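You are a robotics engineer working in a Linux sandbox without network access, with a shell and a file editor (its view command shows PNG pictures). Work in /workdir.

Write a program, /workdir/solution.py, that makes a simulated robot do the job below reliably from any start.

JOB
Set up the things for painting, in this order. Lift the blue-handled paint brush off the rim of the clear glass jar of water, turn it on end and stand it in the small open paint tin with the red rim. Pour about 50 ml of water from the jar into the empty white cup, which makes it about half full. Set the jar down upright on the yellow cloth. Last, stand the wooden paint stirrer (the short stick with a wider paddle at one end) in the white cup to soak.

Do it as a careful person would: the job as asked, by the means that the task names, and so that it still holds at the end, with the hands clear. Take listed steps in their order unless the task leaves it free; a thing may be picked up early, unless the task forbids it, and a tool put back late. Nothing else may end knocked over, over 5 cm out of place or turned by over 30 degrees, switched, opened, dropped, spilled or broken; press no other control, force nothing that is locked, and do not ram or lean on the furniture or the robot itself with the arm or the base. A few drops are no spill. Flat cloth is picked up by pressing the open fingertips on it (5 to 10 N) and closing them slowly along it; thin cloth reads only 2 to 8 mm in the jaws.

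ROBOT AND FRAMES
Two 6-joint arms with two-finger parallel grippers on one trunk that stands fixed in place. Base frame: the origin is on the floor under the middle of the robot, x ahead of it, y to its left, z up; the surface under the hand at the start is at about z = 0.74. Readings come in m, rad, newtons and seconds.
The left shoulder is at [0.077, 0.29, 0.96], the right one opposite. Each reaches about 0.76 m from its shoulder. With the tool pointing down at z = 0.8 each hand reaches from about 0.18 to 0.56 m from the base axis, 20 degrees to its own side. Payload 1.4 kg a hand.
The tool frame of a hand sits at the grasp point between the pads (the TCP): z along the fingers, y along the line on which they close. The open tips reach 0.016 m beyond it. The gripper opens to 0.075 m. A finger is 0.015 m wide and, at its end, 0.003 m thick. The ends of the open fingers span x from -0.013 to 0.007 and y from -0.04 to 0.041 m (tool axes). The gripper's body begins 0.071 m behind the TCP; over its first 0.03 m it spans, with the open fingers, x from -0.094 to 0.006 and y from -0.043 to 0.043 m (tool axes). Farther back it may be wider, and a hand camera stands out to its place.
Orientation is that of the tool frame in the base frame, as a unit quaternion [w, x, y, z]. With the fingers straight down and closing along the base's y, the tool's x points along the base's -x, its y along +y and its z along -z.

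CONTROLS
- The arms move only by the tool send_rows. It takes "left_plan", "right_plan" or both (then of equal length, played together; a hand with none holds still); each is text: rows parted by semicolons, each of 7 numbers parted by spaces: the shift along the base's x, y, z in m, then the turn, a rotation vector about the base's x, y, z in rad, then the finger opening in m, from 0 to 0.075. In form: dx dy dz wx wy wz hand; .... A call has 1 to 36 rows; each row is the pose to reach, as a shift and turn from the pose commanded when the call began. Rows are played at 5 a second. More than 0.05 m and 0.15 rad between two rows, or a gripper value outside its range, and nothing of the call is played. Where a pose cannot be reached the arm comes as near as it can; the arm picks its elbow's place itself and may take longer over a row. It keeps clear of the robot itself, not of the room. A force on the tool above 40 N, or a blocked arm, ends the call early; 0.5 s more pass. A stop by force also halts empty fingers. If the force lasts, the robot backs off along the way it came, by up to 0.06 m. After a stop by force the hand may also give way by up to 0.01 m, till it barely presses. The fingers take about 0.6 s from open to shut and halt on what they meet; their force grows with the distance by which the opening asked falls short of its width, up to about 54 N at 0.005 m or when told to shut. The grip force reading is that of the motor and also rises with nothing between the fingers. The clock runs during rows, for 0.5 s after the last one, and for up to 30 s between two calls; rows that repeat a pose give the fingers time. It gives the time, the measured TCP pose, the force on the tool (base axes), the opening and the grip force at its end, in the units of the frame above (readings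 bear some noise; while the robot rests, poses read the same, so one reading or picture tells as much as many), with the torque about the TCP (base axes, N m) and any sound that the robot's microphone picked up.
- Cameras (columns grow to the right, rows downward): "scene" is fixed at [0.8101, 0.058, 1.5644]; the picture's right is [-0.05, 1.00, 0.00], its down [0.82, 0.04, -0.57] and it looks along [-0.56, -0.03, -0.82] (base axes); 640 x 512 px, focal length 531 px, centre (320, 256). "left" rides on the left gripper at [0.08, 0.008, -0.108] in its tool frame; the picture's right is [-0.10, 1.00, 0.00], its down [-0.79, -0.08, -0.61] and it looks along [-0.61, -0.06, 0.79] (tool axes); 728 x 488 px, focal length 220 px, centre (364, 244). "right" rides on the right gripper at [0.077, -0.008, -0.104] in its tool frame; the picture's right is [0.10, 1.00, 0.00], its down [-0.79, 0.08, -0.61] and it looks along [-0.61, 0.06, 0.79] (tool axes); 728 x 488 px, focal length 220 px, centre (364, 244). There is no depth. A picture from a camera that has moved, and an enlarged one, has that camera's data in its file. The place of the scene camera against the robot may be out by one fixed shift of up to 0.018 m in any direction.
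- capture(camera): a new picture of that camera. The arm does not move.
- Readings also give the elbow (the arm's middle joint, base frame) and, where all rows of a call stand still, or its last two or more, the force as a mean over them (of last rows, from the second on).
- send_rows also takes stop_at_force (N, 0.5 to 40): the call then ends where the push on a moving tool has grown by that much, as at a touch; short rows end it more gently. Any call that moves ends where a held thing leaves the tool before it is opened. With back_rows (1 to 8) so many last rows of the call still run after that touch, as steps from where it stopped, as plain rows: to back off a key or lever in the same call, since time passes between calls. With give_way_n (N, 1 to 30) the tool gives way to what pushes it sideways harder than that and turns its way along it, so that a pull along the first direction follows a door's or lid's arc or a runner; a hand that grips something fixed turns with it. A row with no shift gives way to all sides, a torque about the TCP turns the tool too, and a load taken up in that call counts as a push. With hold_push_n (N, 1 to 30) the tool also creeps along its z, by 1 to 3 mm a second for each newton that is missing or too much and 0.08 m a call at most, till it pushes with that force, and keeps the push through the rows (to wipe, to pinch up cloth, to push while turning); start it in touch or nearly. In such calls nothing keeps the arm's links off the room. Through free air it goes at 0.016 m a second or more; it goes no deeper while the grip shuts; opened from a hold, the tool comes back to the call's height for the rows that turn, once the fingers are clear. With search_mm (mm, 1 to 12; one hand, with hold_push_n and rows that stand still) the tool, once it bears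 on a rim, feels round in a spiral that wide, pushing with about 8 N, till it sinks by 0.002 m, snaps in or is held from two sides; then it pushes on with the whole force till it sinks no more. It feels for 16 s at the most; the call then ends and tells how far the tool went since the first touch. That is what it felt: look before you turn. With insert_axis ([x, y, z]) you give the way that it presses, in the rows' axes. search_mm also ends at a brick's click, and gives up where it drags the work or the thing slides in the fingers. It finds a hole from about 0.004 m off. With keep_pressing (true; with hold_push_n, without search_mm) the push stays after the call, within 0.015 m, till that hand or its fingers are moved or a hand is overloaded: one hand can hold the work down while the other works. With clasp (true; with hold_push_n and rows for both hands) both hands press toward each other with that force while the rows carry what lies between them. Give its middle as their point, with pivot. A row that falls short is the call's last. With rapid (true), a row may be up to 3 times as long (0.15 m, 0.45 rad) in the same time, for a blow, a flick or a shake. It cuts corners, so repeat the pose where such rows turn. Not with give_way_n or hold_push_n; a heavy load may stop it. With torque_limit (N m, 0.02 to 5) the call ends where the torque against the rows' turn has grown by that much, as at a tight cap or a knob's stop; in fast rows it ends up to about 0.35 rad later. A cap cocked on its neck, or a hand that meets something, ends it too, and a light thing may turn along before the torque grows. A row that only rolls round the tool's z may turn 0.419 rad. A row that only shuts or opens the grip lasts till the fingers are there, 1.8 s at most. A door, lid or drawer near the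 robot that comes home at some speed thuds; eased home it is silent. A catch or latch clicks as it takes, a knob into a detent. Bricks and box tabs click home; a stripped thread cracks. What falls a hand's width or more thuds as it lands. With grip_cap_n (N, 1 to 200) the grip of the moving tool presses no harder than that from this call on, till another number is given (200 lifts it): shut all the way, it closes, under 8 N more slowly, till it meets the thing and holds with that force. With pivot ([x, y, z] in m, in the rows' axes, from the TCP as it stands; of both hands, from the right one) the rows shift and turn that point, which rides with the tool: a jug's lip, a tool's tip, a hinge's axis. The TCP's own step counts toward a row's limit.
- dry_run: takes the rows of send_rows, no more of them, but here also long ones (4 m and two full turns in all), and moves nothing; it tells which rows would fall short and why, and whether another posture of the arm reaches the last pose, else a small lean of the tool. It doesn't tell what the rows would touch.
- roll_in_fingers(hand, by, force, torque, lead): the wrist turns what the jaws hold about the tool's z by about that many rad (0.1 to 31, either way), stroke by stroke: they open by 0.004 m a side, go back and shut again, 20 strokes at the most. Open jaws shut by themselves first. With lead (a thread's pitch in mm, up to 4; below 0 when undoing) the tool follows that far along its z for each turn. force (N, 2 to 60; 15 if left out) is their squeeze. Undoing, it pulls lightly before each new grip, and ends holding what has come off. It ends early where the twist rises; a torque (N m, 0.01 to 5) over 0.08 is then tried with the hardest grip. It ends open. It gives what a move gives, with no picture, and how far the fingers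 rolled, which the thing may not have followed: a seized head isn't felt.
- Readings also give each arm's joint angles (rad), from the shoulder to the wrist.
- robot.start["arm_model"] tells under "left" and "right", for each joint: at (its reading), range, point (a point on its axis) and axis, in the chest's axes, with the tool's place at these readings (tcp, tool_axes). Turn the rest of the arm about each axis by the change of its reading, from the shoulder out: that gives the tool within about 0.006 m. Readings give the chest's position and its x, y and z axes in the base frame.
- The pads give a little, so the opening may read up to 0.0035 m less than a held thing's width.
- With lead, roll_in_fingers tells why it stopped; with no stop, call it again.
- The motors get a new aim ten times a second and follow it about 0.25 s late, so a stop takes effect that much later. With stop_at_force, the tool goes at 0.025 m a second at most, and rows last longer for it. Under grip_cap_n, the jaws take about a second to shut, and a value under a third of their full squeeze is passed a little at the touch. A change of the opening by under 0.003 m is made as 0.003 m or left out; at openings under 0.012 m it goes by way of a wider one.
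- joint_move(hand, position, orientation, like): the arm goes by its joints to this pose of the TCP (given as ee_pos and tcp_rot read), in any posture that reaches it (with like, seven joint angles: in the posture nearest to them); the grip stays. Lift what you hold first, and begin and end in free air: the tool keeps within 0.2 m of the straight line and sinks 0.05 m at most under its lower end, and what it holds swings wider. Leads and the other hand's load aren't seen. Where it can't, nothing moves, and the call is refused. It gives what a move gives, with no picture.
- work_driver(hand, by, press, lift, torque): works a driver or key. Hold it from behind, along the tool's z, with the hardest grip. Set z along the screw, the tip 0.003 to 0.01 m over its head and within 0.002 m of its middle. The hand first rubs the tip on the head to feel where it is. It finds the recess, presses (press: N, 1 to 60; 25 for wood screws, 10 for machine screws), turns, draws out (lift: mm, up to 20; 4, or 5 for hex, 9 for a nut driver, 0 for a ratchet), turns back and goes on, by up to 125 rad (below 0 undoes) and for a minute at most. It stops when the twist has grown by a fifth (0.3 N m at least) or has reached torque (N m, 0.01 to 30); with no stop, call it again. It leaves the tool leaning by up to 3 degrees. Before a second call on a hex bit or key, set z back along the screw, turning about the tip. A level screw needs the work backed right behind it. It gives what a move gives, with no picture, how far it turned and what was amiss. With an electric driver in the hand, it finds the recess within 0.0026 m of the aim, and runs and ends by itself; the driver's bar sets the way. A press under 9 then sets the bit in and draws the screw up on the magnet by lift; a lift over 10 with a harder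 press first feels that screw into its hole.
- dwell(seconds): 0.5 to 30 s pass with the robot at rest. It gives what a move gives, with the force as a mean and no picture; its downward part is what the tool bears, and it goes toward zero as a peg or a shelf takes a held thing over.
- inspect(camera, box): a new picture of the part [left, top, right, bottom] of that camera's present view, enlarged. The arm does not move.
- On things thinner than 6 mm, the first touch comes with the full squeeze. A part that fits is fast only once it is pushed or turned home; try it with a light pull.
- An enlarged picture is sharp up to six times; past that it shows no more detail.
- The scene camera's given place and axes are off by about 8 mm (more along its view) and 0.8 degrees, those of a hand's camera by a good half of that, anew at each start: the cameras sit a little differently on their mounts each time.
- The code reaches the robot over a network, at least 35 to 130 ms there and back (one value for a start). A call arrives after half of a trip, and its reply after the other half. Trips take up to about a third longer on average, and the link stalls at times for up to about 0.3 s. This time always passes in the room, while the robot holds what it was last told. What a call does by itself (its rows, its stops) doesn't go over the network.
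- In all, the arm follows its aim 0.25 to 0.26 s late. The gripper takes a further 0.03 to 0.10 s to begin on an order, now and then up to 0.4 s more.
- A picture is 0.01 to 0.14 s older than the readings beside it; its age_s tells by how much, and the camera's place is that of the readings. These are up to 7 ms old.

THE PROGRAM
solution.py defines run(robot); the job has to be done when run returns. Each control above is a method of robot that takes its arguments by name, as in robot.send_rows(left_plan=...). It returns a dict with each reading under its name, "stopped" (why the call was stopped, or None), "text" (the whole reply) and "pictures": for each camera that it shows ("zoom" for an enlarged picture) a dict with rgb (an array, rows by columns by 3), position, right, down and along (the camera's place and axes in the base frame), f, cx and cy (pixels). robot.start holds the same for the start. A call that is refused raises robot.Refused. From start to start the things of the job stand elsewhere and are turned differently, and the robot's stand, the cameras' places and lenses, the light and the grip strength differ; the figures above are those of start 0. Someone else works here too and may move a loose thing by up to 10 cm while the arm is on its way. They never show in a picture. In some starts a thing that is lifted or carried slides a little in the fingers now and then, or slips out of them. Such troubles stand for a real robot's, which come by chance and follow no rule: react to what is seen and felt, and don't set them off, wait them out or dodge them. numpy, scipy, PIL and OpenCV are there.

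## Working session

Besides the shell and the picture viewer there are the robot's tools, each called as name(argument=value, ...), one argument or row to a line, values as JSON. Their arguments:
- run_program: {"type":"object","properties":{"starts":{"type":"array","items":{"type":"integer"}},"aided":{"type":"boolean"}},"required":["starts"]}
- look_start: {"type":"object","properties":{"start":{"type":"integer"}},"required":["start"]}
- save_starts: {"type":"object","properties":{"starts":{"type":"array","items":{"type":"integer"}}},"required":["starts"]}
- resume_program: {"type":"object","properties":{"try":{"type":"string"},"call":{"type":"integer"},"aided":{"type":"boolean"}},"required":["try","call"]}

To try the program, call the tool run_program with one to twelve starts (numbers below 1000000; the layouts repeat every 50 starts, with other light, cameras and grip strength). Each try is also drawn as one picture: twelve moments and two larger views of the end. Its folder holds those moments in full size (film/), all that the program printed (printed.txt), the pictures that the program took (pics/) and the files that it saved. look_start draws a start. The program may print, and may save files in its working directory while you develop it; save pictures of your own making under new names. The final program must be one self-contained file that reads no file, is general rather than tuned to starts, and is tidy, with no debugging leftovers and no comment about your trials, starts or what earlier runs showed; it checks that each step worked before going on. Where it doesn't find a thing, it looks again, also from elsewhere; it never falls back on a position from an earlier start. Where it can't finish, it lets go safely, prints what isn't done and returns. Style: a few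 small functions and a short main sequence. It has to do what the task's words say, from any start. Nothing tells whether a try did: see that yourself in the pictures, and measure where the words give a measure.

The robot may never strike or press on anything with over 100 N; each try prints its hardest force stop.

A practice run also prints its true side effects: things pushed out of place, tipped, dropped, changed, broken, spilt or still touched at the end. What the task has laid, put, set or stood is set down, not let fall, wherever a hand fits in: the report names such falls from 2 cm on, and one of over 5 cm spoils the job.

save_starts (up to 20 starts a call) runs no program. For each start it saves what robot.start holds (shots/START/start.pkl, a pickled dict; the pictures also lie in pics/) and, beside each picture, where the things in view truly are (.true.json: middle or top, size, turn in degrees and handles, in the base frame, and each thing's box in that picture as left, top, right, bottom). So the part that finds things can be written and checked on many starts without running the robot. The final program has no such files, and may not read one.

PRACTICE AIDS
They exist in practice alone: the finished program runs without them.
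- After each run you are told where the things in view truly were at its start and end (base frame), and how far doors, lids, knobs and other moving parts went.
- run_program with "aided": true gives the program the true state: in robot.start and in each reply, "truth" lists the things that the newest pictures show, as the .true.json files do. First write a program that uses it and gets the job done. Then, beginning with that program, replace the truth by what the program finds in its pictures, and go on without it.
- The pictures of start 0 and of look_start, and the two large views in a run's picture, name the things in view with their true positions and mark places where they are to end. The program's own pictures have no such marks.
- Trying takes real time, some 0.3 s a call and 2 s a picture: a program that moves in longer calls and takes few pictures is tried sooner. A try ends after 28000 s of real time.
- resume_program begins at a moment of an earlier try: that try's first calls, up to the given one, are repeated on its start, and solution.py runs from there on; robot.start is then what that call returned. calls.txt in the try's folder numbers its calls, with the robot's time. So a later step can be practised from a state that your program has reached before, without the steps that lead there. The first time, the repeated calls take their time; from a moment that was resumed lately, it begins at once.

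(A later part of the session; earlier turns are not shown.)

run_program(
  starts=[132,133,134,135,136,137,138,139],
  aided=true,
)

```text
start 132: the program ran to its end; ended at 414 s after 334 calls; force stops 0; side effects: none; picture: runs/060_start132/film.png
truly, at the start (base frame, m): paint brush middle [0.406, 0.071, 0.83], turned -90.0 degrees; paint pot middle [0.415, 0.31, 0.763], turned 78.0 degrees; water jar middle [0.405, 0.07, 0.782], turned -90.0 degrees; mixing cup middle [0.411, -0.109, 0.77], turned 150.0 degrees; yellow duster middle [0.623, 0.106, 0.74], its own corners [[0.523, 0.21, 0.741], [0.517, 0.012, 0.741], [0.716, 0.006, 0.742], [0.722, 0.203, 0.741]], 100% lying open; paint stirrer middle [0.334, -0.19, 0.744], turned 89.0 degrees; stray screw middle [0.491, -0.231, 0.742], turned 20.0 degrees; model skip middle [0.53, -0.045, 0.763], turned 0.0 degrees; spare wheel middle [0.52, -0.295, 0.751], turned -90.0 degrees; model timber middle [0.585, -0.188, 0.747], turned -85.0 degrees; spare floor panel middle [0.545, 0.4, 0.744], turned -90.0 degrees; model timber middle [0.61, -0.125, 0.747], turned -104.0 degrees; model timber middle [0.6, -0.21, 0.747], turned -86.0 degrees
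truly, at the end (base frame, m): paint brush middle [0.405, 0.299, 0.823], turned -73.0 degrees; paint pot middle [0.413, 0.308, 0.763], turned 79.0 degrees; water jar middle [0.586, 0.067, 0.783], turned -98.0 degrees; mixing cup middle [0.411, -0.109, 0.77], turned 150.0 degrees; yellow duster middle [0.623, 0.106, 0.74], its own corners [[0.523, 0.21, 0.741], [0.517, 0.012, 0.741], [0.716, 0.006, 0.742], [0.722, 0.203, 0.741]], 100% lying open; paint stirrer middle [0.421, -0.123, 0.798], turned 130.0 degrees; near cab door middle [0.225, -0.595, 0.899], turned to 0.0 degrees (shut 0.0, open 80.0); far cab door middle [0.399, -0.595, 0.899], turned to 0.0 degrees (shut 0.0, open 80.0); model truck middle [0.312, -0.807, 0.885], turned -90.0 degrees; stray screw middle [0.491, -0.231, 0.742], turned 20.0 degrees; spare wheel middle [0.52, -0.295, 0.751], turned -90.0 degrees; green battery middle [0.53, -0.4, 0.75], turned -86.0 degrees; spare floor panel middle [0.545, 0.4, 0.744], turned -90.0 degrees
truly, parts that move: truck front wheels turns from 0 (shut) to 360 (open) degrees: -0 at the start, -0 to -0 on the way, -0 at the end; far cab door turns from 0 (shut) to 80 (open) degrees: 0 at the start, 0 to 0 on the way, 0 at the end; near cab door turns from 0 (shut) to 80 (open) degrees: 0 at the start, 0 to 0 on the way, 0 at the end
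the cup holds about 51 ml
the stirrer is not where it was; trying again
the stirrer has turned in the fingers; trying again

start 133: the program ran to its end; ended at 386 s after 315 calls; force stops 0; side effects: none; picture: runs/060_start133/film.png
truly, at the start (base frame, m): paint brush middle [0.406, 0.121, 0.83], turned -90.0 degrees; paint pot middle [0.337, 0.306, 0.763], turned -70.0 degrees; water jar middle [0.405, 0.12, 0.782], turned -90.0 degrees; mixing cup middle [0.403, -0.015, 0.77], turned 180.0 degrees; yellow duster middle [0.623, 0.156, 0.74], its own corners [[0.523, 0.26, 0.741], [0.517, 0.062, 0.741], [0.716, 0.056, 0.742], [0.722, 0.253, 0.741]], 100% lying open; paint stirrer middle [0.349, -0.181, 0.744], turned 144.0 degrees; stray screw middle [0.491, -0.181, 0.742], turned 20.0 degrees; model skip middle [0.53, 0.005, 0.763], turned 0.0 degrees; spare wheel middle [0.52, -0.245, 0.751], turned -90.0 degrees; model timber middle [0.585, -0.138, 0.747], turned -85.0 degrees; model timber middle [0.61, -0.075, 0.747], turned -104.0 degrees; model timber middle [0.6, -0.16, 0.747], turned -86.0 degrees
truly, at the end (base frame, m): paint brush middle [0.348, 0.322, 0.823], turned -111.0 degrees; paint pot middle [0.34, 0.309, 0.763], turned -69.0 degrees; water jar middle [0.617, 0.162, 0.783], turned -119.0 degrees; mixing cup middle [0.404, -0.015, 0.77], turned 179.0 degrees; yellow duster middle [0.623, 0.156, 0.74], its own corners [[0.523, 0.26, 0.741], [0.517, 0.062, 0.741], [0.716, 0.056, 0.742], [0.722, 0.253, 0.741]], 100% lying open; paint stirrer middle [0.418, -0.025, 0.798], turned 149.0 degrees; near cab door middle [0.225, -0.545, 0.899], turned to 0.0 degrees (shut 0.0, open 80.0); far cab door middle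 [0.399, -0.545, 0.899], turned to 0.0 degrees (shut 0.0, open 80.0); model truck middle [0.312, -0.757, 0.885], turned -90.0 degrees; truck front wheels middle [0.312, -0.565, 0.783], turned to -0.0 degrees (shut 0.0, open 360.0); spare wheel middle [0.52, -0.245, 0.751], turned -90.0 degrees; green battery middle [0.53, -0.35, 0.75], turned -86.0 degrees; stray screw middle [0.491, -0.181, 0.742], turned 20.0 degrees
truly, parts that move: far cab door turns from 0 (shut) to 80 (open) degrees: 0 at the start, 0 to 0 on the way, 0 at the end; truck front wheels turns from 0 (shut) to 360 (open) degrees: -0 at the start, -0 to -0 on the way, -0 at the end; near cab door turns from 0 (shut) to 80 (open) degrees: 0 at the start, 0 to 0 on the way, 0 at the end
the cup holds about 51 ml
the stirrer is not where it was; trying again

start 134: the program ran to its end; ended at 442 s after 379 calls; force stops 0; side effects: none; picture: runs/060_start134/film.png
truly, at the start (base frame, m): paint brush middle [0.456, 0.121, 0.83], turned -90.0 degrees; paint pot middle [0.425, 0.334, 0.763], turned 155.0 degrees; water jar middle [0.455, 0.12, 0.782], turned -90.0 degrees; mixing cup middle [0.462, -0.061, 0.77], turned 103.0 degrees; yellow duster middle [0.673, 0.156, 0.74], its own corners [[0.573, 0.26, 0.741], [0.567, 0.062, 0.741], [0.766, 0.056, 0.742], [0.772, 0.253, 0.741]], 100% lying open; paint stirrer middle [0.373, -0.138, 0.744], turned 59.0 degrees; model skip middle [0.58, 0.005, 0.763], turned 0.0 degrees; spare wheel middle [0.57, -0.245, 0.751], turned -90.0 degrees; spare floor panel middle [0.595, 0.45, 0.744], turned -90.0 degrees
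truly, at the end (base frame, m): paint brush middle [0.428, 0.35, 0.823], turned 86.0 degrees; paint pot middle [0.425, 0.334, 0.763], turned 155.0 degrees; water jar middle [0.67, 0.157, 0.783], turned -128.0 degrees; mixing cup middle [0.462, -0.061, 0.77], turned 103.0 degrees; yellow duster middle [0.673, 0.156, 0.74], its own corners [[0.573, 0.26, 0.741], [0.567, 0.062, 0.741], [0.766, 0.056, 0.742], [0.772, 0.253, 0.741]], 100% lying open; paint stirrer middle [0.475, -0.073, 0.798], turned 140.0 degrees; near cab door middle [0.275, -0.545, 0.899], turned to 0.0 degrees (shut 0.0, open 80.0); far cab door middle [0.449, -0.545, 0.899], turned to 0.0 degrees (shut 0.0, open 80.0); model truck middle [0.362, -0.757, 0.885], turned -90.0 degrees; truck front wheels middle [0.362, -0.565, 0.783], turned to -0.0 degrees (shut 0.0, open 360.0)
truly, parts that move: far cab door turns from 0 (shut) to 80 (open) degrees: 0 at the start, 0 to 0 on the way, 0 at the end; truck front wheels turns from 0 (shut) to 360 (open) degrees: -0 at the start, -0 to -0 on the way, -0 at the end; near cab door turns from 0 (shut) to 80 (open) degrees: 0 at the start, 0 to 0 on the way, 0 at the end; charger start button slides from 0 (shut) to 2 (open) mm: -0 at the start, -0 to -0 on the way, -0 at the end
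the brush has turned in the fingers; trying again
the jar has slipped out of the fingers; trying again
the cup holds about 53 ml
the stirrer is not where it was; trying again

start 135: the program ran to its end; ended at 386 s after 325 calls; force stops 0; side effects: none; picture: runs/060_start135/film.png
truly, at the start (base frame, m): paint brush middle [0.456, 0.071, 0.83], turned -90.0 degrees; paint pot middle [0.447, 0.306, 0.763], turned -180.0 degrees; water jar middle [0.455, 0.07, 0.782], turned -90.0 degrees; mixing cup middle [0.399, -0.051, 0.77], turned 158.0 degrees; yellow duster middle [0.673, 0.106, 0.74], its own corners [[0.573, 0.21, 0.741], [0.567, 0.012, 0.741], [0.766, 0.006, 0.742], [0.772, 0.203, 0.741]], 100% lying open; paint stirrer middle [0.337, -0.226, 0.744], turned 27.0 degrees; model skip middle [0.58, -0.045, 0.763], turned 0.0 degrees; spare wheel middle [0.57, -0.295, 0.751], turned -90.0 degrees; model timber middle [0.635, -0.188, 0.747], turned -85.0 degrees; model timber middle [0.65, -0.21, 0.747], turned -86.0 degrees; model timber middle [0.66, -0.125, 0.747], turned -104.0 degrees
truly, at the end (base frame, m): paint brush middle [0.437, 0.29, 0.823], turned -82.0 degrees; paint pot middle [0.443, 0.302, 0.763], turned -177.0 degrees; water jar middle [0.637, 0.101, 0.783], turned -74.0 degrees; mixing cup middle [0.4, -0.05, 0.77], turned 158.0 degrees; yellow duster middle [0.673, 0.106, 0.74], its own corners [[0.573, 0.21, 0.741], [0.567, 0.012, 0.741], [0.766, 0.006, 0.742], [0.772, 0.203, 0.741]], 100% lying open; paint stirrer middle [0.395, -0.033, 0.797], turned -74.0 degrees; near cab door middle [0.275, -0.595, 0.899], turned to 0.0 degrees (shut 0.0, open 80.0); far cab door middle [0.449, -0.595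, 0.899], turned to 0.0 degrees (shut 0.0, open 80.0); model truck middle [0.362, -0.807, 0.885], turned -90.0 degrees; truck front wheels middle [0.362, -0.615, 0.783], turned to -0.0 degrees (shut 0.0, open 360.0); spare wheel middle [0.57, -0.295, 0.751], turned -90.0 degrees
truly, parts that move: near cab door turns from 0 (shut) to 80 (open) degrees: 0 at the start, 0 to 0 on the way, 0 at the end; far cab door turns from 0 (shut) to 80 (open) degrees: 0 at the start, 0 to 0 on the way, 0 at the end; truck front wheels turns from 0 (shut) to 360 (open) degrees: -0 at the start, -0 to -0 on the way, -0 at the end
the cup holds about 50 ml
the stirrer is not where it was; trying again

start 136: the program ran to its end; ended at 401 s after 315 calls; force stops 0; side effects: none; picture: runs/060_start136/film.png
truly, at the start (base frame, m): paint brush middle [0.356, 0.071, 0.83], turned -90.0 degrees; paint pot middle [0.295, 0.302, 0.763], turned -23.0 degrees; water jar middle [0.355, 0.07, 0.782], turned -90.0 degrees; mixing cup middle [0.347, -0.091, 0.77], turned 66.0 degrees; yellow duster middle [0.573, 0.106, 0.74], its own corners [[0.473, 0.21, 0.741], [0.467, 0.012, 0.741], [0.666, 0.006, 0.742], [0.672, 0.203, 0.741]], 100% lying open; paint stirrer middle [0.232, -0.144, 0.744], turned -21.0 degrees; model skip middle [0.48, -0.045, 0.763], turned 0.0 degrees; model timber middle [0.535, -0.188, 0.747], turned -85.0 degrees; spare wheel middle [0.47, -0.295, 0.751], turned -90.0 degrees; model timber middle [0.56, -0.125, 0.747], turned -104.0 degrees; model timber middle [0.55, -0.21, 0.747], turned -86.0 degrees; spare floor panel middle [0.495, 0.4, 0.744], turned -90.0 degrees; cup of nuts middle [0.605, -0.035, 0.77], turned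 -90.0 degrees
truly, at the end (base frame, m): paint brush middle [0.3, 0.32, 0.823], turned -105.0 degrees; paint pot middle [0.296, 0.304, 0.763], turned -23.0 degrees; water jar middle [0.551, 0.109, 0.783], turned -120.0 degrees; mixing cup middle [0.347, -0.091, 0.77], turned 66.0 degrees; yellow duster middle [0.573, 0.106, 0.74], its own corners [[0.473, 0.21, 0.741], [0.467, 0.012, 0.741], [0.666, 0.006, 0.742], [0.672, 0.203, 0.741]], 100% lying open; paint stirrer middle [0.351, -0.074, 0.798], turned -95.0 degrees; far cab door middle [0.349, -0.595, 0.899], turned to 0.0 degrees (shut 0.0, open 80.0); spare wheel middle [0.47, -0.295, 0.751], turned -90.0 degrees; stray screw middle [0.441, -0.231, 0.742], turned 20.0 degrees; model truck middle [0.262, -0.807, 0.885], turned -90.0 degrees; green battery middle [0.48, -0.4, 0.75], turned -86.0 degrees; spare floor panel middle [0.495, 0.4, 0.744], turned -90.0 degrees; stray screw middle [0.432, -0.107, 0.742], turned -106.0 degrees
truly, parts that move: far cab door turns from 0 (shut) to 80 (open) degrees: 0 at the start, 0 to 0 on the way, 0 at the end; near cab door turns from 0 (shut) to 80 (open) degrees: 0 at the start, 0 to 0 on the way, 0 at the end
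the cup holds about 50 ml
the stirrer had to be laid where it is easier to take; trying again

start 137: the program ran to its end; ended at 420 s after 338 calls; force stops 0; side effects: none; picture: runs/060_start137/film.png
truly, at the start (base frame, m): paint brush middle [0.52, -0.016, 0.83], turned -45.0 degrees; paint pot middle [0.361, 0.014, 0.763], turned 86.0 degrees; water jar middle [0.52, -0.017, 0.782], turned -45.0 degrees; mixing cup middle [0.593, -0.078, 0.77], turned -70.0 degrees; yellow duster middle [0.648, 0.162, 0.74], its own corners [[0.504, 0.165, 0.741], [0.64, 0.021, 0.741], [0.785, 0.157, 0.742], [0.649, 0.301, 0.741]], 100% lying open; paint stirrer middle [0.604, -0.239, 0.744], turned -100.0 degrees; spare floor panel middle [0.385, 0.315, 0.744], turned -45.0 degrees
truly, at the end (base frame, m): paint brush middle [0.363, 0.043, 0.823], turned 96.0 degrees; paint pot middle [0.363, 0.025, 0.763], turned 91.0 degrees; water jar middle [0.654, 0.103, 0.783], turned -47.0 degrees; mixing cup middle [0.593, -0.078, 0.77], turned -70.0 degrees; yellow duster middle [0.648, 0.162, 0.74], its own corners [[0.504, 0.165, 0.741], [0.64, 0.021, 0.741], [0.785, 0.157, 0.742], [0.649, 0.301, 0.741]], 100% lying open; paint stirrer middle [0.61, -0.084, 0.797], turned 162.0 degrees; stray screw middle [0.262, 0.323, 0.742], turned -66.0 degrees; loading ramp middle [0.207, 0.458, 0.746], turned -45.0 degrees; spare floor panel middle [0.385, 0.315, 0.744], turned -45.0 degrees; plywood bracket blank middle [0.332, 0.481, 0.742], turned -58.0 degrees; sanding block middle [0.435, 0.456, 0.753], turned 43.0 degrees; red bracket blank middle [0.307, 0.559, 0.742], turned -21.0 degrees; white bracket blank middle [0.23, 0.583, 0.742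], turned -45.0 degrees; drill switch middle [0.418, 0.552, 0.754], turned to -0.0 degrees (shut 0.0, open 24.0); drill chuck middle [0.437, 0.649, 0.861], turned to 0.0 degrees (shut 0.0, open 360.0); drill feed handle middle [0.471, 0.68, 0.969], slid to -0.0 (shut 0.0, open 0.03)
truly, parts that move: drill switch turns from 0 (shut) to 24 (open) degrees: -0 at the start, -0 to -0 on the way, -0 at the end; drill chuck turns from 0 (shut) to 360 (open) degrees: 0 at the start, 0 to 0 on the way, 0 at the end; drill feed handle slides from 0 (shut) to 30 (open) mm: -0 at the start, -0 to -0 on the way, -0 at the end
the brush has tipped over against the rim; righting it
the cup holds about 51 ml

start 138: the program ran to its end; ended at 370 s after 307 calls; force stops 0; side effects: none; picture: runs/060_start138/film.png
truly, at the start (base frame, m): paint brush middle [0.406, 0.071, 0.83], turned -90.0 degrees; paint pot middle [0.421, 0.288, 0.763], turned -44.0 degrees; water jar middle [0.405, 0.07, 0.782], turned -90.0 degrees; mixing cup middle [0.428, -0.042, 0.77], turned -113.0 degrees; yellow duster middle [0.623, 0.106, 0.74], its own corners [[0.523, 0.21, 0.741], [0.517, 0.012, 0.741], [0.716, 0.006, 0.742], [0.722, 0.203, 0.741]], 100% lying open; paint stirrer middle [0.347, -0.12, 0.744], turned 86.0 degrees; stray screw middle [0.48, 0.305, 0.742], turned -35.0 degrees; model skip middle [0.53, -0.045, 0.763], turned 0.0 degrees; spare wheel middle [0.52, -0.295, 0.751], turned -90.0 degrees; model timber middle [0.585, -0.188, 0.747], turned -85.0 degrees; spare floor panel middle [0.545, 0.4, 0.744], turned -90.0 degrees; model timber middle [0.61, -0.125, 0.747], turned -104.0 degrees; model timber middle [0.6, -0.21, 0.747],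 turned -86.0 degrees; stray screw middle [0.464, 0.493, 0.742], turned -111.0 degrees
truly, at the end (base frame, m): paint brush middle [0.427, 0.307, 0.823], turned -105.0 degrees; paint pot middle [0.422, 0.291, 0.763], turned -45.0 degrees; water jar middle [0.597, 0.083, 0.783], turned -119.0 degrees; mixing cup middle [0.428, -0.042, 0.77], turned -113.0 degrees; yellow duster middle [0.623, 0.106, 0.74], its own corners [[0.523, 0.21, 0.741], [0.517, 0.012, 0.741], [0.716, 0.006, 0.742], [0.722, 0.203, 0.741]], 100% lying open; paint stirrer middle [0.443, -0.05, 0.798], turned 157.0 degrees; near cab door middle [0.225, -0.595, 0.899], turned to 0.0 degrees (shut 0.0, open 80.0); far cab door middle [0.399, -0.595, 0.899], turned to 0.0 degrees (shut 0.0, open 80.0); stray screw middle [0.48, 0.305, 0.742], turned -35.0 degrees; model truck middle [0.312, -0.807, 0.885], turned -90.0 degrees; spare wheel middle [0.52, -0.295, 0.751], turned -90.0 degrees; stray screw middle [0.464, 0.493, 0.742], turned -111.0 degrees; green battery middle [0.53, -0.4, 0.75], turned -86.0 degrees; spare floor panel middle [0.545, 0.4, 0.744], turned -90.0 degrees
truly, parts that move: truck front wheels turns from 0 (shut) to 360 (open) degrees: -0 at the start, -0 to -0 on the way, -0 at the end; far cab door turns from 0 (shut) to 80 (open) degrees: 0 at the start, 0 to 0 on the way, 0 at the end; near cab door turns from 0 (shut) to 80 (open) degrees: 0 at the start, 0 to 0 on the way, 0 at the end
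the cup holds about 49 ml

start 139: the program ran to its end; ended at 380 s after 297 calls; force stops 0; side effects: none; picture: runs/060_start139/film.png
truly, at the start (base frame, m): paint brush middle [0.406, 0.071, 0.83], turned -90.0 degrees; paint pot middle [0.363, 0.252, 0.763], turned 60.0 degrees; water jar middle [0.405, 0.07, 0.782], turned -90.0 degrees; mixing cup middle [0.409, -0.014, 0.77], turned -91.0 degrees; yellow duster middle [0.623, 0.106, 0.74], its own corners [[0.523, 0.21, 0.741], [0.517, 0.012, 0.741], [0.716, 0.006, 0.742], [0.722, 0.203, 0.741]], 100% lying open; paint stirrer middle [0.38, -0.18, 0.744], turned 69.0 degrees; model skip middle [0.53, -0.045, 0.763], turned 0.0 degrees; spare wheel middle [0.52, -0.295, 0.751], turned -90.0 degrees; model timber middle [0.585, -0.188, 0.747], turned -85.0 degrees; spare floor panel middle [0.545, 0.4, 0.744], turned -90.0 degrees; model timber middle [0.61, -0.125, 0.747], turned -104.0 degrees; model timber middle [0.6, -0.21, 0.747], turned -86.0 degrees
truly, at the end (base frame, m): paint brush middle [0.377, 0.27, 0.823], turned -119.0 degrees; paint pot middle [0.368, 0.255, 0.763], turned 59.0 degrees; water jar middle [0.588, 0.082, 0.783], turned -150.0 degrees; mixing cup middle [0.409, -0.014, 0.77], turned -91.0 degrees; yellow duster middle [0.623, 0.106, 0.74], its own corners [[0.523, 0.21, 0.741], [0.517, 0.012, 0.741], [0.716, 0.006, 0.742], [0.722, 0.203, 0.741]], 100% lying open; paint stirrer middle [0.423, -0.024, 0.797], turned 147.0 degrees; near cab door middle [0.225, -0.595, 0.899], turned to 0.0 degrees (shut 0.0, open 80.0); far cab door middle [0.399, -0.595, 0.899], turned to 0.0 degrees (shut 0.0, open 80.0); model truck middle [0.312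, -0.807, 0.885], turned -90.0 degrees; spare wheel middle [0.52, -0.295, 0.751], turned -90.0 degrees; green battery middle [0.53, -0.4, 0.75], turned -86.0 degrees; spare floor panel middle [0.545, 0.4, 0.744], turned -90.0 degrees
truly, parts that move: far cab door turns from 0 (shut) to 80 (open) degrees: 0 at the start, 0 to 0 on the way, 0 at the end; near cab door turns from 0 (shut) to 80 (open) degrees: 0 at the start, 0 to 0 on the way, 0 at the end; truck front wheels turns from 0 (shut) to 360 (open) degrees: -0 at the start, -0 to -0 on the way, -0 at the end
the cup holds about 52 ml
```

```bash
cd /workdir/dev && cat mk.sh && ./mk.sh && wc -l /workdir/solution.py && sed -n 1,420p /workdir/solution.py
```

```text
#!/bin/sh
cd /workdir/dev; cat parts/*.py "$@" > ../solution.py
1654 /workdir/solution.py
"""Sets up the things for painting: brush into the tin, 50 ml of water into the
cup, jar onto the cloth, stirrer into the cup.

The arms' readings and the cameras' stated places are only roughly right, so the
program first calibrates them against one another on the grain of the bench.
Things are then found by matching their outlines in the pictures, and each grasp
is picked from many candidates for reach and clearance.
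"""
import contextlib
import functools
import itertools

import cv2
import numpy as np
from scipy.optimize import least_squares
from scipy.spatial.transform import Rotation

BENCH = 0.74
X, Y, Z = np.eye(3)
rad, inv = np.radians, np.linalg.inv


class Trouble(Exception):
    """A step cannot be done."""


class Retry(Exception):
    """Something has moved, slipped or been in the way; the step may be tried anew."""


class Awkward(Retry):
    """The arm cannot go on as it stands; what it holds has to be put down first."""


# ---------------------------------------------------------------- geometry

def unit(v):
    return v / (np.linalg.norm(v, axis=-1, keepdims=True) + 1e-12)


def frame(place=(0, 0, 0), turn=np.eye(3)):
    """4x4 poses from places and rotation matrices."""
    place, turn = np.asarray(place, float), np.asarray(turn, float)
    pose = np.zeros(np.broadcast_shapes(place.shape[:-1], turn.shape[:-2]) + (4, 4))
    pose[..., :3, :3], pose[..., :3, 3], pose[..., 3, 3] = turn, place, 1
    return pose


def pointing(place, z, toward):
    """A pose with the given z axis, and its x axis as near to a direction as can be."""
    y = unit(np.cross(z, toward))
    return frame(place, np.stack([np.cross(y, z), y, z], 1))


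def spin(axis, angle):
    """Poses turned about coordinate axis 0, 1 or 2."""
    i, j = (axis + 1) % 3, (axis + 2) % 3
    pose = np.zeros(np.shape(angle) + (4, 4))
    pose[..., axis, axis] = pose[..., 3, 3] = 1
    pose[..., i, i] = pose[..., j, j] = np.cos(angle)
    pose[..., j, i], pose[..., i, j] = np.sin(angle), -np.sin(angle)
    return pose


def nudge(six):
    """Poses from shifts and rotation vectors."""
    return frame(six[..., :3], Rotation.from_rotvec(six[..., 3:]).as_matrix())


def slide(x=0, y=0, z=0):
    """Poses that are only shifted."""
    return frame(np.stack(np.broadcast_arrays(x, y, z), -1))


def raised(pose, height):
    return slide(z=height) @ pose


def backed(tool, distance):
    return tool @ slide(z=-np.asarray(distance))


def apply(pose, points):
    return np.asarray(points) @ np.swapaxes(pose[..., :3, :3], -1, -2) + pose[..., None, :3, 3]


def gap(start, end):
    """Shift and rotation vector, in base axes, that lead from one pose to another."""
    turn = Rotation.from_matrix(end[..., :3, :3] @ np.swapaxes(start[..., :3, :3], -1, -2))
    return end[..., :3, 3] - start[..., :3, 3], turn.as_rotvec()


def between(start, end, count):
    """Evenly spaced poses on the straight way from start to end, or to each of several ends."""
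    part = np.linspace(0, 1, count)[:, None]
    shift, turn = (part * whole[..., None, :] for whole in gap(start, end))
    turn = Rotation.from_rotvec(turn.reshape(-1, 3)).as_matrix().reshape(turn.shape + (3,))
    return frame(start[:3, 3] + shift, turn @ start[:3, :3])


def grid(*ranges):
    """All combinations of the given values, one flat array for each range."""
    return [values.ravel() for values in np.meshgrid(*ranges, indexing='ij')]


def span(reach, step):
    return np.arange(-round(reach / step), round(reach / step) + 1) * step


# ---------------------------------------------------------------- the arms

# Joints: base yaw, shoulder, elbow, wrist pitch, wrist yaw, roll; each with its axis,
# its place on the link before it, and the mass and centre of the link that it moves.
LINKS = [(2, (0, 0, 0), 0.0, (0, 0, 0)),
         (1, (0.02, 0, 0), 1.4, (0, 0, 0.132)),
         (1, (0, 0, 0.264), 1.0, (-0.03, 0, 0.122)),
         (1, (-0.06, 0, 0.245), 0.45, (0, 0, 0.037)),
         (0, (0, 0, 0.074), 0.37, (0, 0, 0.02)),
         (2, (0, 0, 0), 0.6, (0, 0, 0.07))]
WRIST_TO_TCP = np.array([0.044, 0, 0.1663])
LOWEST = np.array([-2.5, -1.53, 0.04, -1.535, -1.535, -2.059])
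HIGHEST = np.array([2.5, 2.05, 3.05, 1.535, 1.535, 2.059])
FRICTION = rad([0.24, 0.55, 0.45, 0.40, 0.28, 0.26])    # how far a reading trails its command
PLAY = rad([0.13, 0.06, 0.0, 0.02, 0.06, 0.03])         # how far a link trails its reading
GIVE = rad([0.0, 0.04, 0.10, 0.45, 1.0, 0.0])           # how far a link sags per N m
OPEN = 0.075


def chain(base, joints):
    """The poses of the six links, and last that of the tool."""
    poses = [base]
    for j, (axis, place, _, _) in enumerate(LINKS):
        poses.append(poses[-1] @ frame(place) @ spin(axis, joints[..., j]))
    return poses[1:] + [poses[-1] @ frame(WRIST_TO_TCP)]


def unchain(base, tool):
    """The joints, elbow up, that give these tool poses; NaN where out of reach."""
    local = inv(base) @ tool
    wrist = local[..., :3, 3] - local[..., :3, :3] @ WRIST_TO_TCP
    yaw = np.arctan2(wrist[..., 1], wrist[..., 0])
    turn = spin(2, -yaw) @ local
    pitch = (np.arctan2(turn[..., 0, 2], turn[..., 2, 2]) + 1) % (2 * np.pi) - 1
    out = np.hypot(wrist[..., 0], wrist[..., 1]) - 0.02 - 0.074 * np.sin(pitch)
    up = wrist[..., 2] - 0.074 * np.cos(pitch)
    upper, fore = 0.264, np.hypot(0.06, 0.245)
    cosine = (out ** 2 + up ** 2 - upper ** 2 - fore ** 2) / (2 * upper * fore)
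    bend = np.arccos(np.where(abs(cosine) <= 1, cosine, np.nan))
    shoulder = np.arctan2(out, up) - np.arctan2(fore * np.sin(bend), upper + fore * cosine)
    elbow = bend + np.arctan2(0.06, 0.245)
    return np.stack([yaw, shoulder, elbow, pitch - shoulder - elbow,
                     -np.arcsin(np.clip(turn[..., 1, 2], -1, 1)),
                     np.arctan2(turn[..., 1, 0], turn[..., 1, 1])], -1)


def sag(joints, load):
    """How far each link hangs beyond its reading, with this many kg in the hand."""
    poses = chain(np.eye(4), joints)
    weights = [(mass, apply(pose, [centre])[..., 0, :]) for pose, (_, _, mass, centre) in zip(poses, LINKS)]
    weights.append((load, poses[-1][..., :3, 3]))
    torques = [sum(9.81 * mass * np.cross(Z, at - poses[j][..., :3, 3]) for mass, at in weights[j:])
               * poses[j][..., :3, LINKS[j][0]] for j in range(6)]
    return GIVE * np.stack(torques, -2).sum(-1)


def leeway(joints):
    """The angle left to the nearest joint limit or to a stretched elbow."""
    room = np.minimum(joints - LOWEST, HIGHEST - joints).min(-1)
    return np.nan_to_num(np.minimum(room, joints[..., 2] - 0.45), nan=-1.0)


class Arm:
    """One arm. Its joints are those of the readings; its poses are the calibrated ones."""

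    def __init__(self, robot, name):
        self.robot, self.name = robot, name
        self.side = 1 if name == 'right' else -1
        self.stated_base = frame((0.06, -0.3 * self.side, 0.96))
        self.errors = np.zeros(18)      # joint zeros, base pose, camera pose
        self.trend = np.zeros(6)        # which way each joint last moved
        self.opening = OPEN
        self.held = None                # the shape in the fingers, and its pose in the tool's frame
        self.read(robot.start)
        stated_tool = chain(self.stated_base, self.joints)[-1]
        self.stated_mount = inv(stated_tool) @ stated_pose(robot.start['pictures'][name])

    def read(self, reply):
        angles = np.array(reply[self.name + '_joint angles'])[[0, 1, 3, 4, 5, 6]]
        self.joints = (angles - [0, 0, 0, 0, np.pi / 2, 0]) * self.mirror()
        self.width = reply[self.name + '_width']
        self.force = np.array(reply[self.name + '_wrist_force'])

    def mirror(self):
        return np.array([self.side, 1, 1, 1, self.side, self.side])

    def base(self):
        return self.stated_base @ nudge(self.errors[6:12])

    def mount(self):
        return self.stated_mount @ nudge(self.errors[12:])

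    @property
    def load(self):
        return self.held[0].mass if self.held else 0.0

    def bent(self):
        """The joints as they stand now, short of their unknown zeros."""
        return self.joints + sag(self.joints, self.load) - PLAY * self.trend

    def links(self, joints):
        return chain(self.base(), joints + self.errors[:6] + sag(joints, self.load))

    def pose(self):
        return chain(self.base(), self.bent() + self.errors[:6])[-1]

    def held_pose(self):
        return self.pose() @ self.held[1]

    def solve(self, tool):
        joints = unchain(self.base(), tool) - self.errors[:6]
        return joints - sag(joints, self.load)

    def rows_for(self, path, speed):
        """Respaces a path of joints to rows that start and end gently."""
        tools = chain(self.stated_base, path)[-1]
        shift, turn = (np.linalg.norm(part, axis=-1) for part in gap(tools[:-1], tools[1:]))
        length = np.r_[0, np.cumsum(np.maximum(shift / 0.034, turn / 0.1) / speed + 1e-6)]
        part = np.linspace(0, 1, int(1.25 * length[-1]) + 2)[1:]
        at = length[-1] * (part - 0.25 * np.sin(2 * np.pi * part) / (2 * np.pi))
        return np.stack([np.interp(at, length, values) for values in path.T], -1)

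    def send(self, rows, **options):
        """Plays rows of joints, each pushed on by as much as friction will hold it back."""
        start = chain(self.stated_base, self.joints + FRICTION * self.trend)[-1]
        aims, last = [], self.joints
        for row in rows:
            moving = abs(row - last) > rad(0.15)
            self.trend = np.where(moving, np.sign(row - last), self.trend)
            last = np.where(moving, row, last)
            aims.append(row + FRICTION * self.trend)
        steps = np.hstack(gap(start, chain(self.stated_base, np.array(aims))[-1]))
        plan = ';'.join(' '.join(f'{value:.5f}' for value in (*step, self.opening)) for step in steps)
        reply = self.robot.send_rows(**{self.name + '_plan': plan}, **options)
        self.read(reply)
        return reply['stopped']

    def play(self, rows):
        """Plays rows of joints and checks that the arm got there with what it held."""
        if not np.isfinite(rows).all():
            raise Retry(f'the {self.name} arm cannot reach that far')
        for part in np.array_split(np.clip(rows, LOWEST, HIGHEST), (len(rows) + 34) // 35):
            stopped = self.send(np.vstack([part, part[-1]]))
            if self.held and self.width < self.held[0].least_width:
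                name, self.held = self.held[0].name, None
                raise Retry(f'the {name} has slipped out of the fingers')
            shift, turn = np.linalg.norm(gap(self.pose(), self.links(part[-1])[-1]), axis=1)
            if stopped or shift > 0.035 or turn > rad(12):
                raise Retry(f'the {self.name} arm was held up ({stopped or "it fell short"})')

    def follow(self, path, speed=1.0):
        self.play(self.rows_for(np.vstack([self.joints, path]), speed) if np.isfinite(path).all() else path)

    def line(self, tool, speed=0.5):
        self.follow(self.solve(between(self.pose(), tool, 25)[1:]), speed)

    def reach(self, tool, speed):
        """Goes straight to a pose and corrects what is left over; tells how far off it remains."""
        for attempt in range(3):
            self.line(tool, speed)
            left = np.linalg.norm(gap(self.pose(), tool)[0])
            if left < 0.002 or (attempt and left > 0.008):
                break
        return left

    def touch_down(self, depth, drift=(0, 0, 0)):
        """Sinks by small steps, with a sideways drift, till the hand gets no lower; tells whether it met anything."""
        start, sunk = self.pose(), [0.0]
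        while sunk[-1] < depth and len(sunk) < 30:
            self.line(frame((drift - Z) * (sunk[-1] + 0.003)) @ start, 0.2)
            sunk.append(start[2, 3] - self.pose()[2, 3])
            if len(sunk) > 2 and sunk[-1] - sunk[-3] < 0.0022:
                return True
        return False

    def grip(self, opening):
        self.opening = opening
        self.send([self.joints] * 4, grip_cap_n=40)


# ---------------------------------------------------------------- pictures

def stated_pose(picture):
    axes = np.stack([picture['right'], picture['down'], picture['along']], 1)
    return frame(picture['position'], Rotation.from_matrix(axes).as_matrix())


def blur(image, sigma):
    return cv2.GaussianBlur(image, (0, 0), sigma)


def pick(image, pixels):
    return cv2.remap(image, pixels.astype(np.float32), None, cv2.INTER_LINEAR)


class View:
    """A picture with its camera's pose."""

    def __init__(self, picture, pose, balance=1.0):
        self.rgb = (picture['rgb'] / balance).astype(np.float32)
        self.lens = np.array([[picture['f'], 0, picture['cx'] - 0.5],
                              [0, picture['f'], picture['cy'] - 0.5], [0, 0, 1]])
        self.pose, self.weight = pose, 1.0
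        self.open = np.ones(self.rgb.shape[:2], np.float32)     # 0 where something is known to be in the way

    @property
    def eye(self):
        return self.pose[:3, 3]

    def tones(self):
        """Images in which a step of 1 is a clear edge of one colour, and one of the edges' directions."""
        r, g, b = np.moveaxis(self.rgb, 2, 0)
        total = r + g + b + 60
        light = np.log(total / 3)
        tan = np.maximum(np.minimum(r - b, 2.2 * (g - b) - 0.6 * (r - b)), 0) / 0.06 / np.minimum(total, 450)
        red, blue, yellow = (np.maximum(image, 0) / total for image in (
            (r - np.maximum(g, b) - abs(g - b)) / 0.12, (b - np.maximum(r, g)) / 0.09, (np.minimum(r, g) - b - abs(r - g)) / 0.1))
        plain = 1 - np.clip(red + blue + tan * np.minimum(450 / total, 1) - 0.5, 0, 1)
        above = light - np.percentile(light[::4, ::4], 30)
        stands_out = np.maximum(above, light - 0.1 - blur(cv2.erode(blur(light, 2), np.ones((61, 61))), 8))
        pale, paler = (np.clip(image / 0.5 - 0.3, 0, 1.3) * (1 - np.clip(blue - 0.5, 0, 1)) for image in (above, stands_out))
        glare = np.clip((np.minimum(r, g) - 225) / 15, 0, 1)      # has lost its colour
        wood = paler * cv2.dilate(np.clip(tan, 0.7 * glare, 1.3), np.ones((5, 5))) * np.clip(2 - yellow, 0, 1)
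        dx, dy = (cv2.Sobel(blur(light, 0.7), -1, *order) for order in ((1, 0), (0, 1)))
        steep = dx ** 2 + dy ** 2
        return {'red': red, 'blue': blue, 'yellow': yellow, 'pale': pale, 'wood': wood,
                'white': above * plain / 0.55, 'bright': np.maximum(above * plain - 0.5, 0) / 0.35, 'water': above * plain / 0.2,
                'line': np.dstack([dy ** 2 - dx ** 2, -2 * dx * dy]) / (steep + 6 * np.median(steep) + 1e-4)[..., None]}

    def depth(self, points):
        return (points - self.eye) @ self.pose[:3, 2]

    def overlooks(self, points, flattest=3.2):
        """Whether points are seen steeply enough from above."""
        return np.linalg.norm(points - self.eye, axis=-1) < flattest * (self.eye[2] - points[..., 2])

    def hide(self, centres, radii):
        """Marks the outline of a body, given as balls, as being in the way."""
        angle = rad(np.arange(0, 360, 45))
        ring = np.c_[np.cos(angle), np.sin(angle)] @ self.pose[:3, :2].T
        points = (centres[:, None] + np.reshape(radii, (-1, 1, 1)) * ring).reshape(-1, 3)
        pixels = self.project(points[self.depth(points) > 0.015])
        if len(pixels):
            cv2.fillConvexPoly(self.open, cv2.convexHull(np.clip(pixels, -2e4, 2e4).astype(np.int32)), 0)

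    def project(self, points):
        """Pixel places of points; far outside the picture for those behind the camera."""
        seen = (points - self.eye) @ (self.pose[:3, :3] @ self.lens.T)
        return np.where(seen[..., 2:] > 0.01, seen[..., :2] / np.maximum(seen[..., 2:], 0.01), -1e4)

    def ground(self, pixels, height=BENCH):
        """Where the rays through these pixels meet a level."""
        rays = np.c_[pixels, np.ones(len(pixels))] @ (self.pose[:3, :3] @ inv(self.lens)).T
        return self.eye + rays * (height - self.eye[2]) / rays[:, 2:]

    def sample(self, image, points):
        """An image's values where it shows points given as rows by columns by 3."""
        return pick(image, self.project(points))


CELL = 0.0015
PLAN = np.stack(np.meshgrid(np.arange(0.12, 0.9, CELL), np.arange(-0.55, 0.6, CELL), [BENCH], indexing='ij'), -1)[:, :, 0]


def cell_of(points):
    return (points[..., :2] - PLAN[0, 0, :2]) / CELL


def colour_cast(view):
    """The tint that the camera gives to the dark grey bench."""
    colours = view.sample(blur(view.rgb, 1.5), PLAN[60:400:4, 100:650:4]).reshape(-1, 3)
    colours = colours[colours.min(1) > 5]
    colours = colours[colours.sum(1) < np.percentile(colours.sum(1), 60)]
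    return np.median(colours / colours.mean(1, keepdims=True), 0)


def bare_bench(view):
    """Which pixels show something dark, grey and smooth."""
    rgb = blur(view.rgb, 1.0)
    light = np.log(rgb.mean(2) + 10)
    edge = np.hypot(cv2.Sobel(light, -1, 1, 0), cv2.Sobel(light, -1, 0, 1)) / 8
    bare = (edge < 0.075) & (np.ptp(rgb, axis=2) < 0.33 * (rgb.mean(2) + 25)) & (rgb.mean(2) < 175)
    return cv2.erode(bare.astype(np.float32), np.ones((3, 3)))


def grain(view):
    """The mottling of the bench as seen from straight above, and where it is seen."""
    bare = ((view.sample(bare_bench(view), PLAN) > 0.99) & view.overlooks(PLAN)).astype(np.float32)
    light = view.sample(np.log(blur(view.rgb, 1.0).mean(2) + 10), PLAN) * bare
    fine, coarse = (blur(light, sigma) / (blur(bare, sigma) + 1e-4) for sigma in (1.3, 6))
    detail = (fine - coarse) * bare
    spread = np.sqrt(blur(detail ** 2, 10) / (blur(bare, 10) + 1e-4))
    return np.clip(detail / (spread + 0.006), -2.5, 2.5), bare


def peak_offset(before, peak, after):
    return (before - after) / (2 * (before + after - 2 * peak) - 1e-9)


def match_grain(view, reference, reach, half=22):
    """Points on the bench where the view puts them, and where the reference does."""
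    (detail, bare), (known, known_bare) = grain(view), reference
    known = np.pad(known, reach)
    pairs = []
    for i, j in itertools.product(*(range(0, size - 2 * half, half) for size in bare.shape)):
        patch = np.s_[i:i + 2 * half, j:j + 2 * half]
        shared = bare[patch] * known_bare[patch]
        if shared.mean() < 0.4:
            continue
        window = known[i:i + 2 * (half + reach), j:j + 2 * (half + reach)]
```

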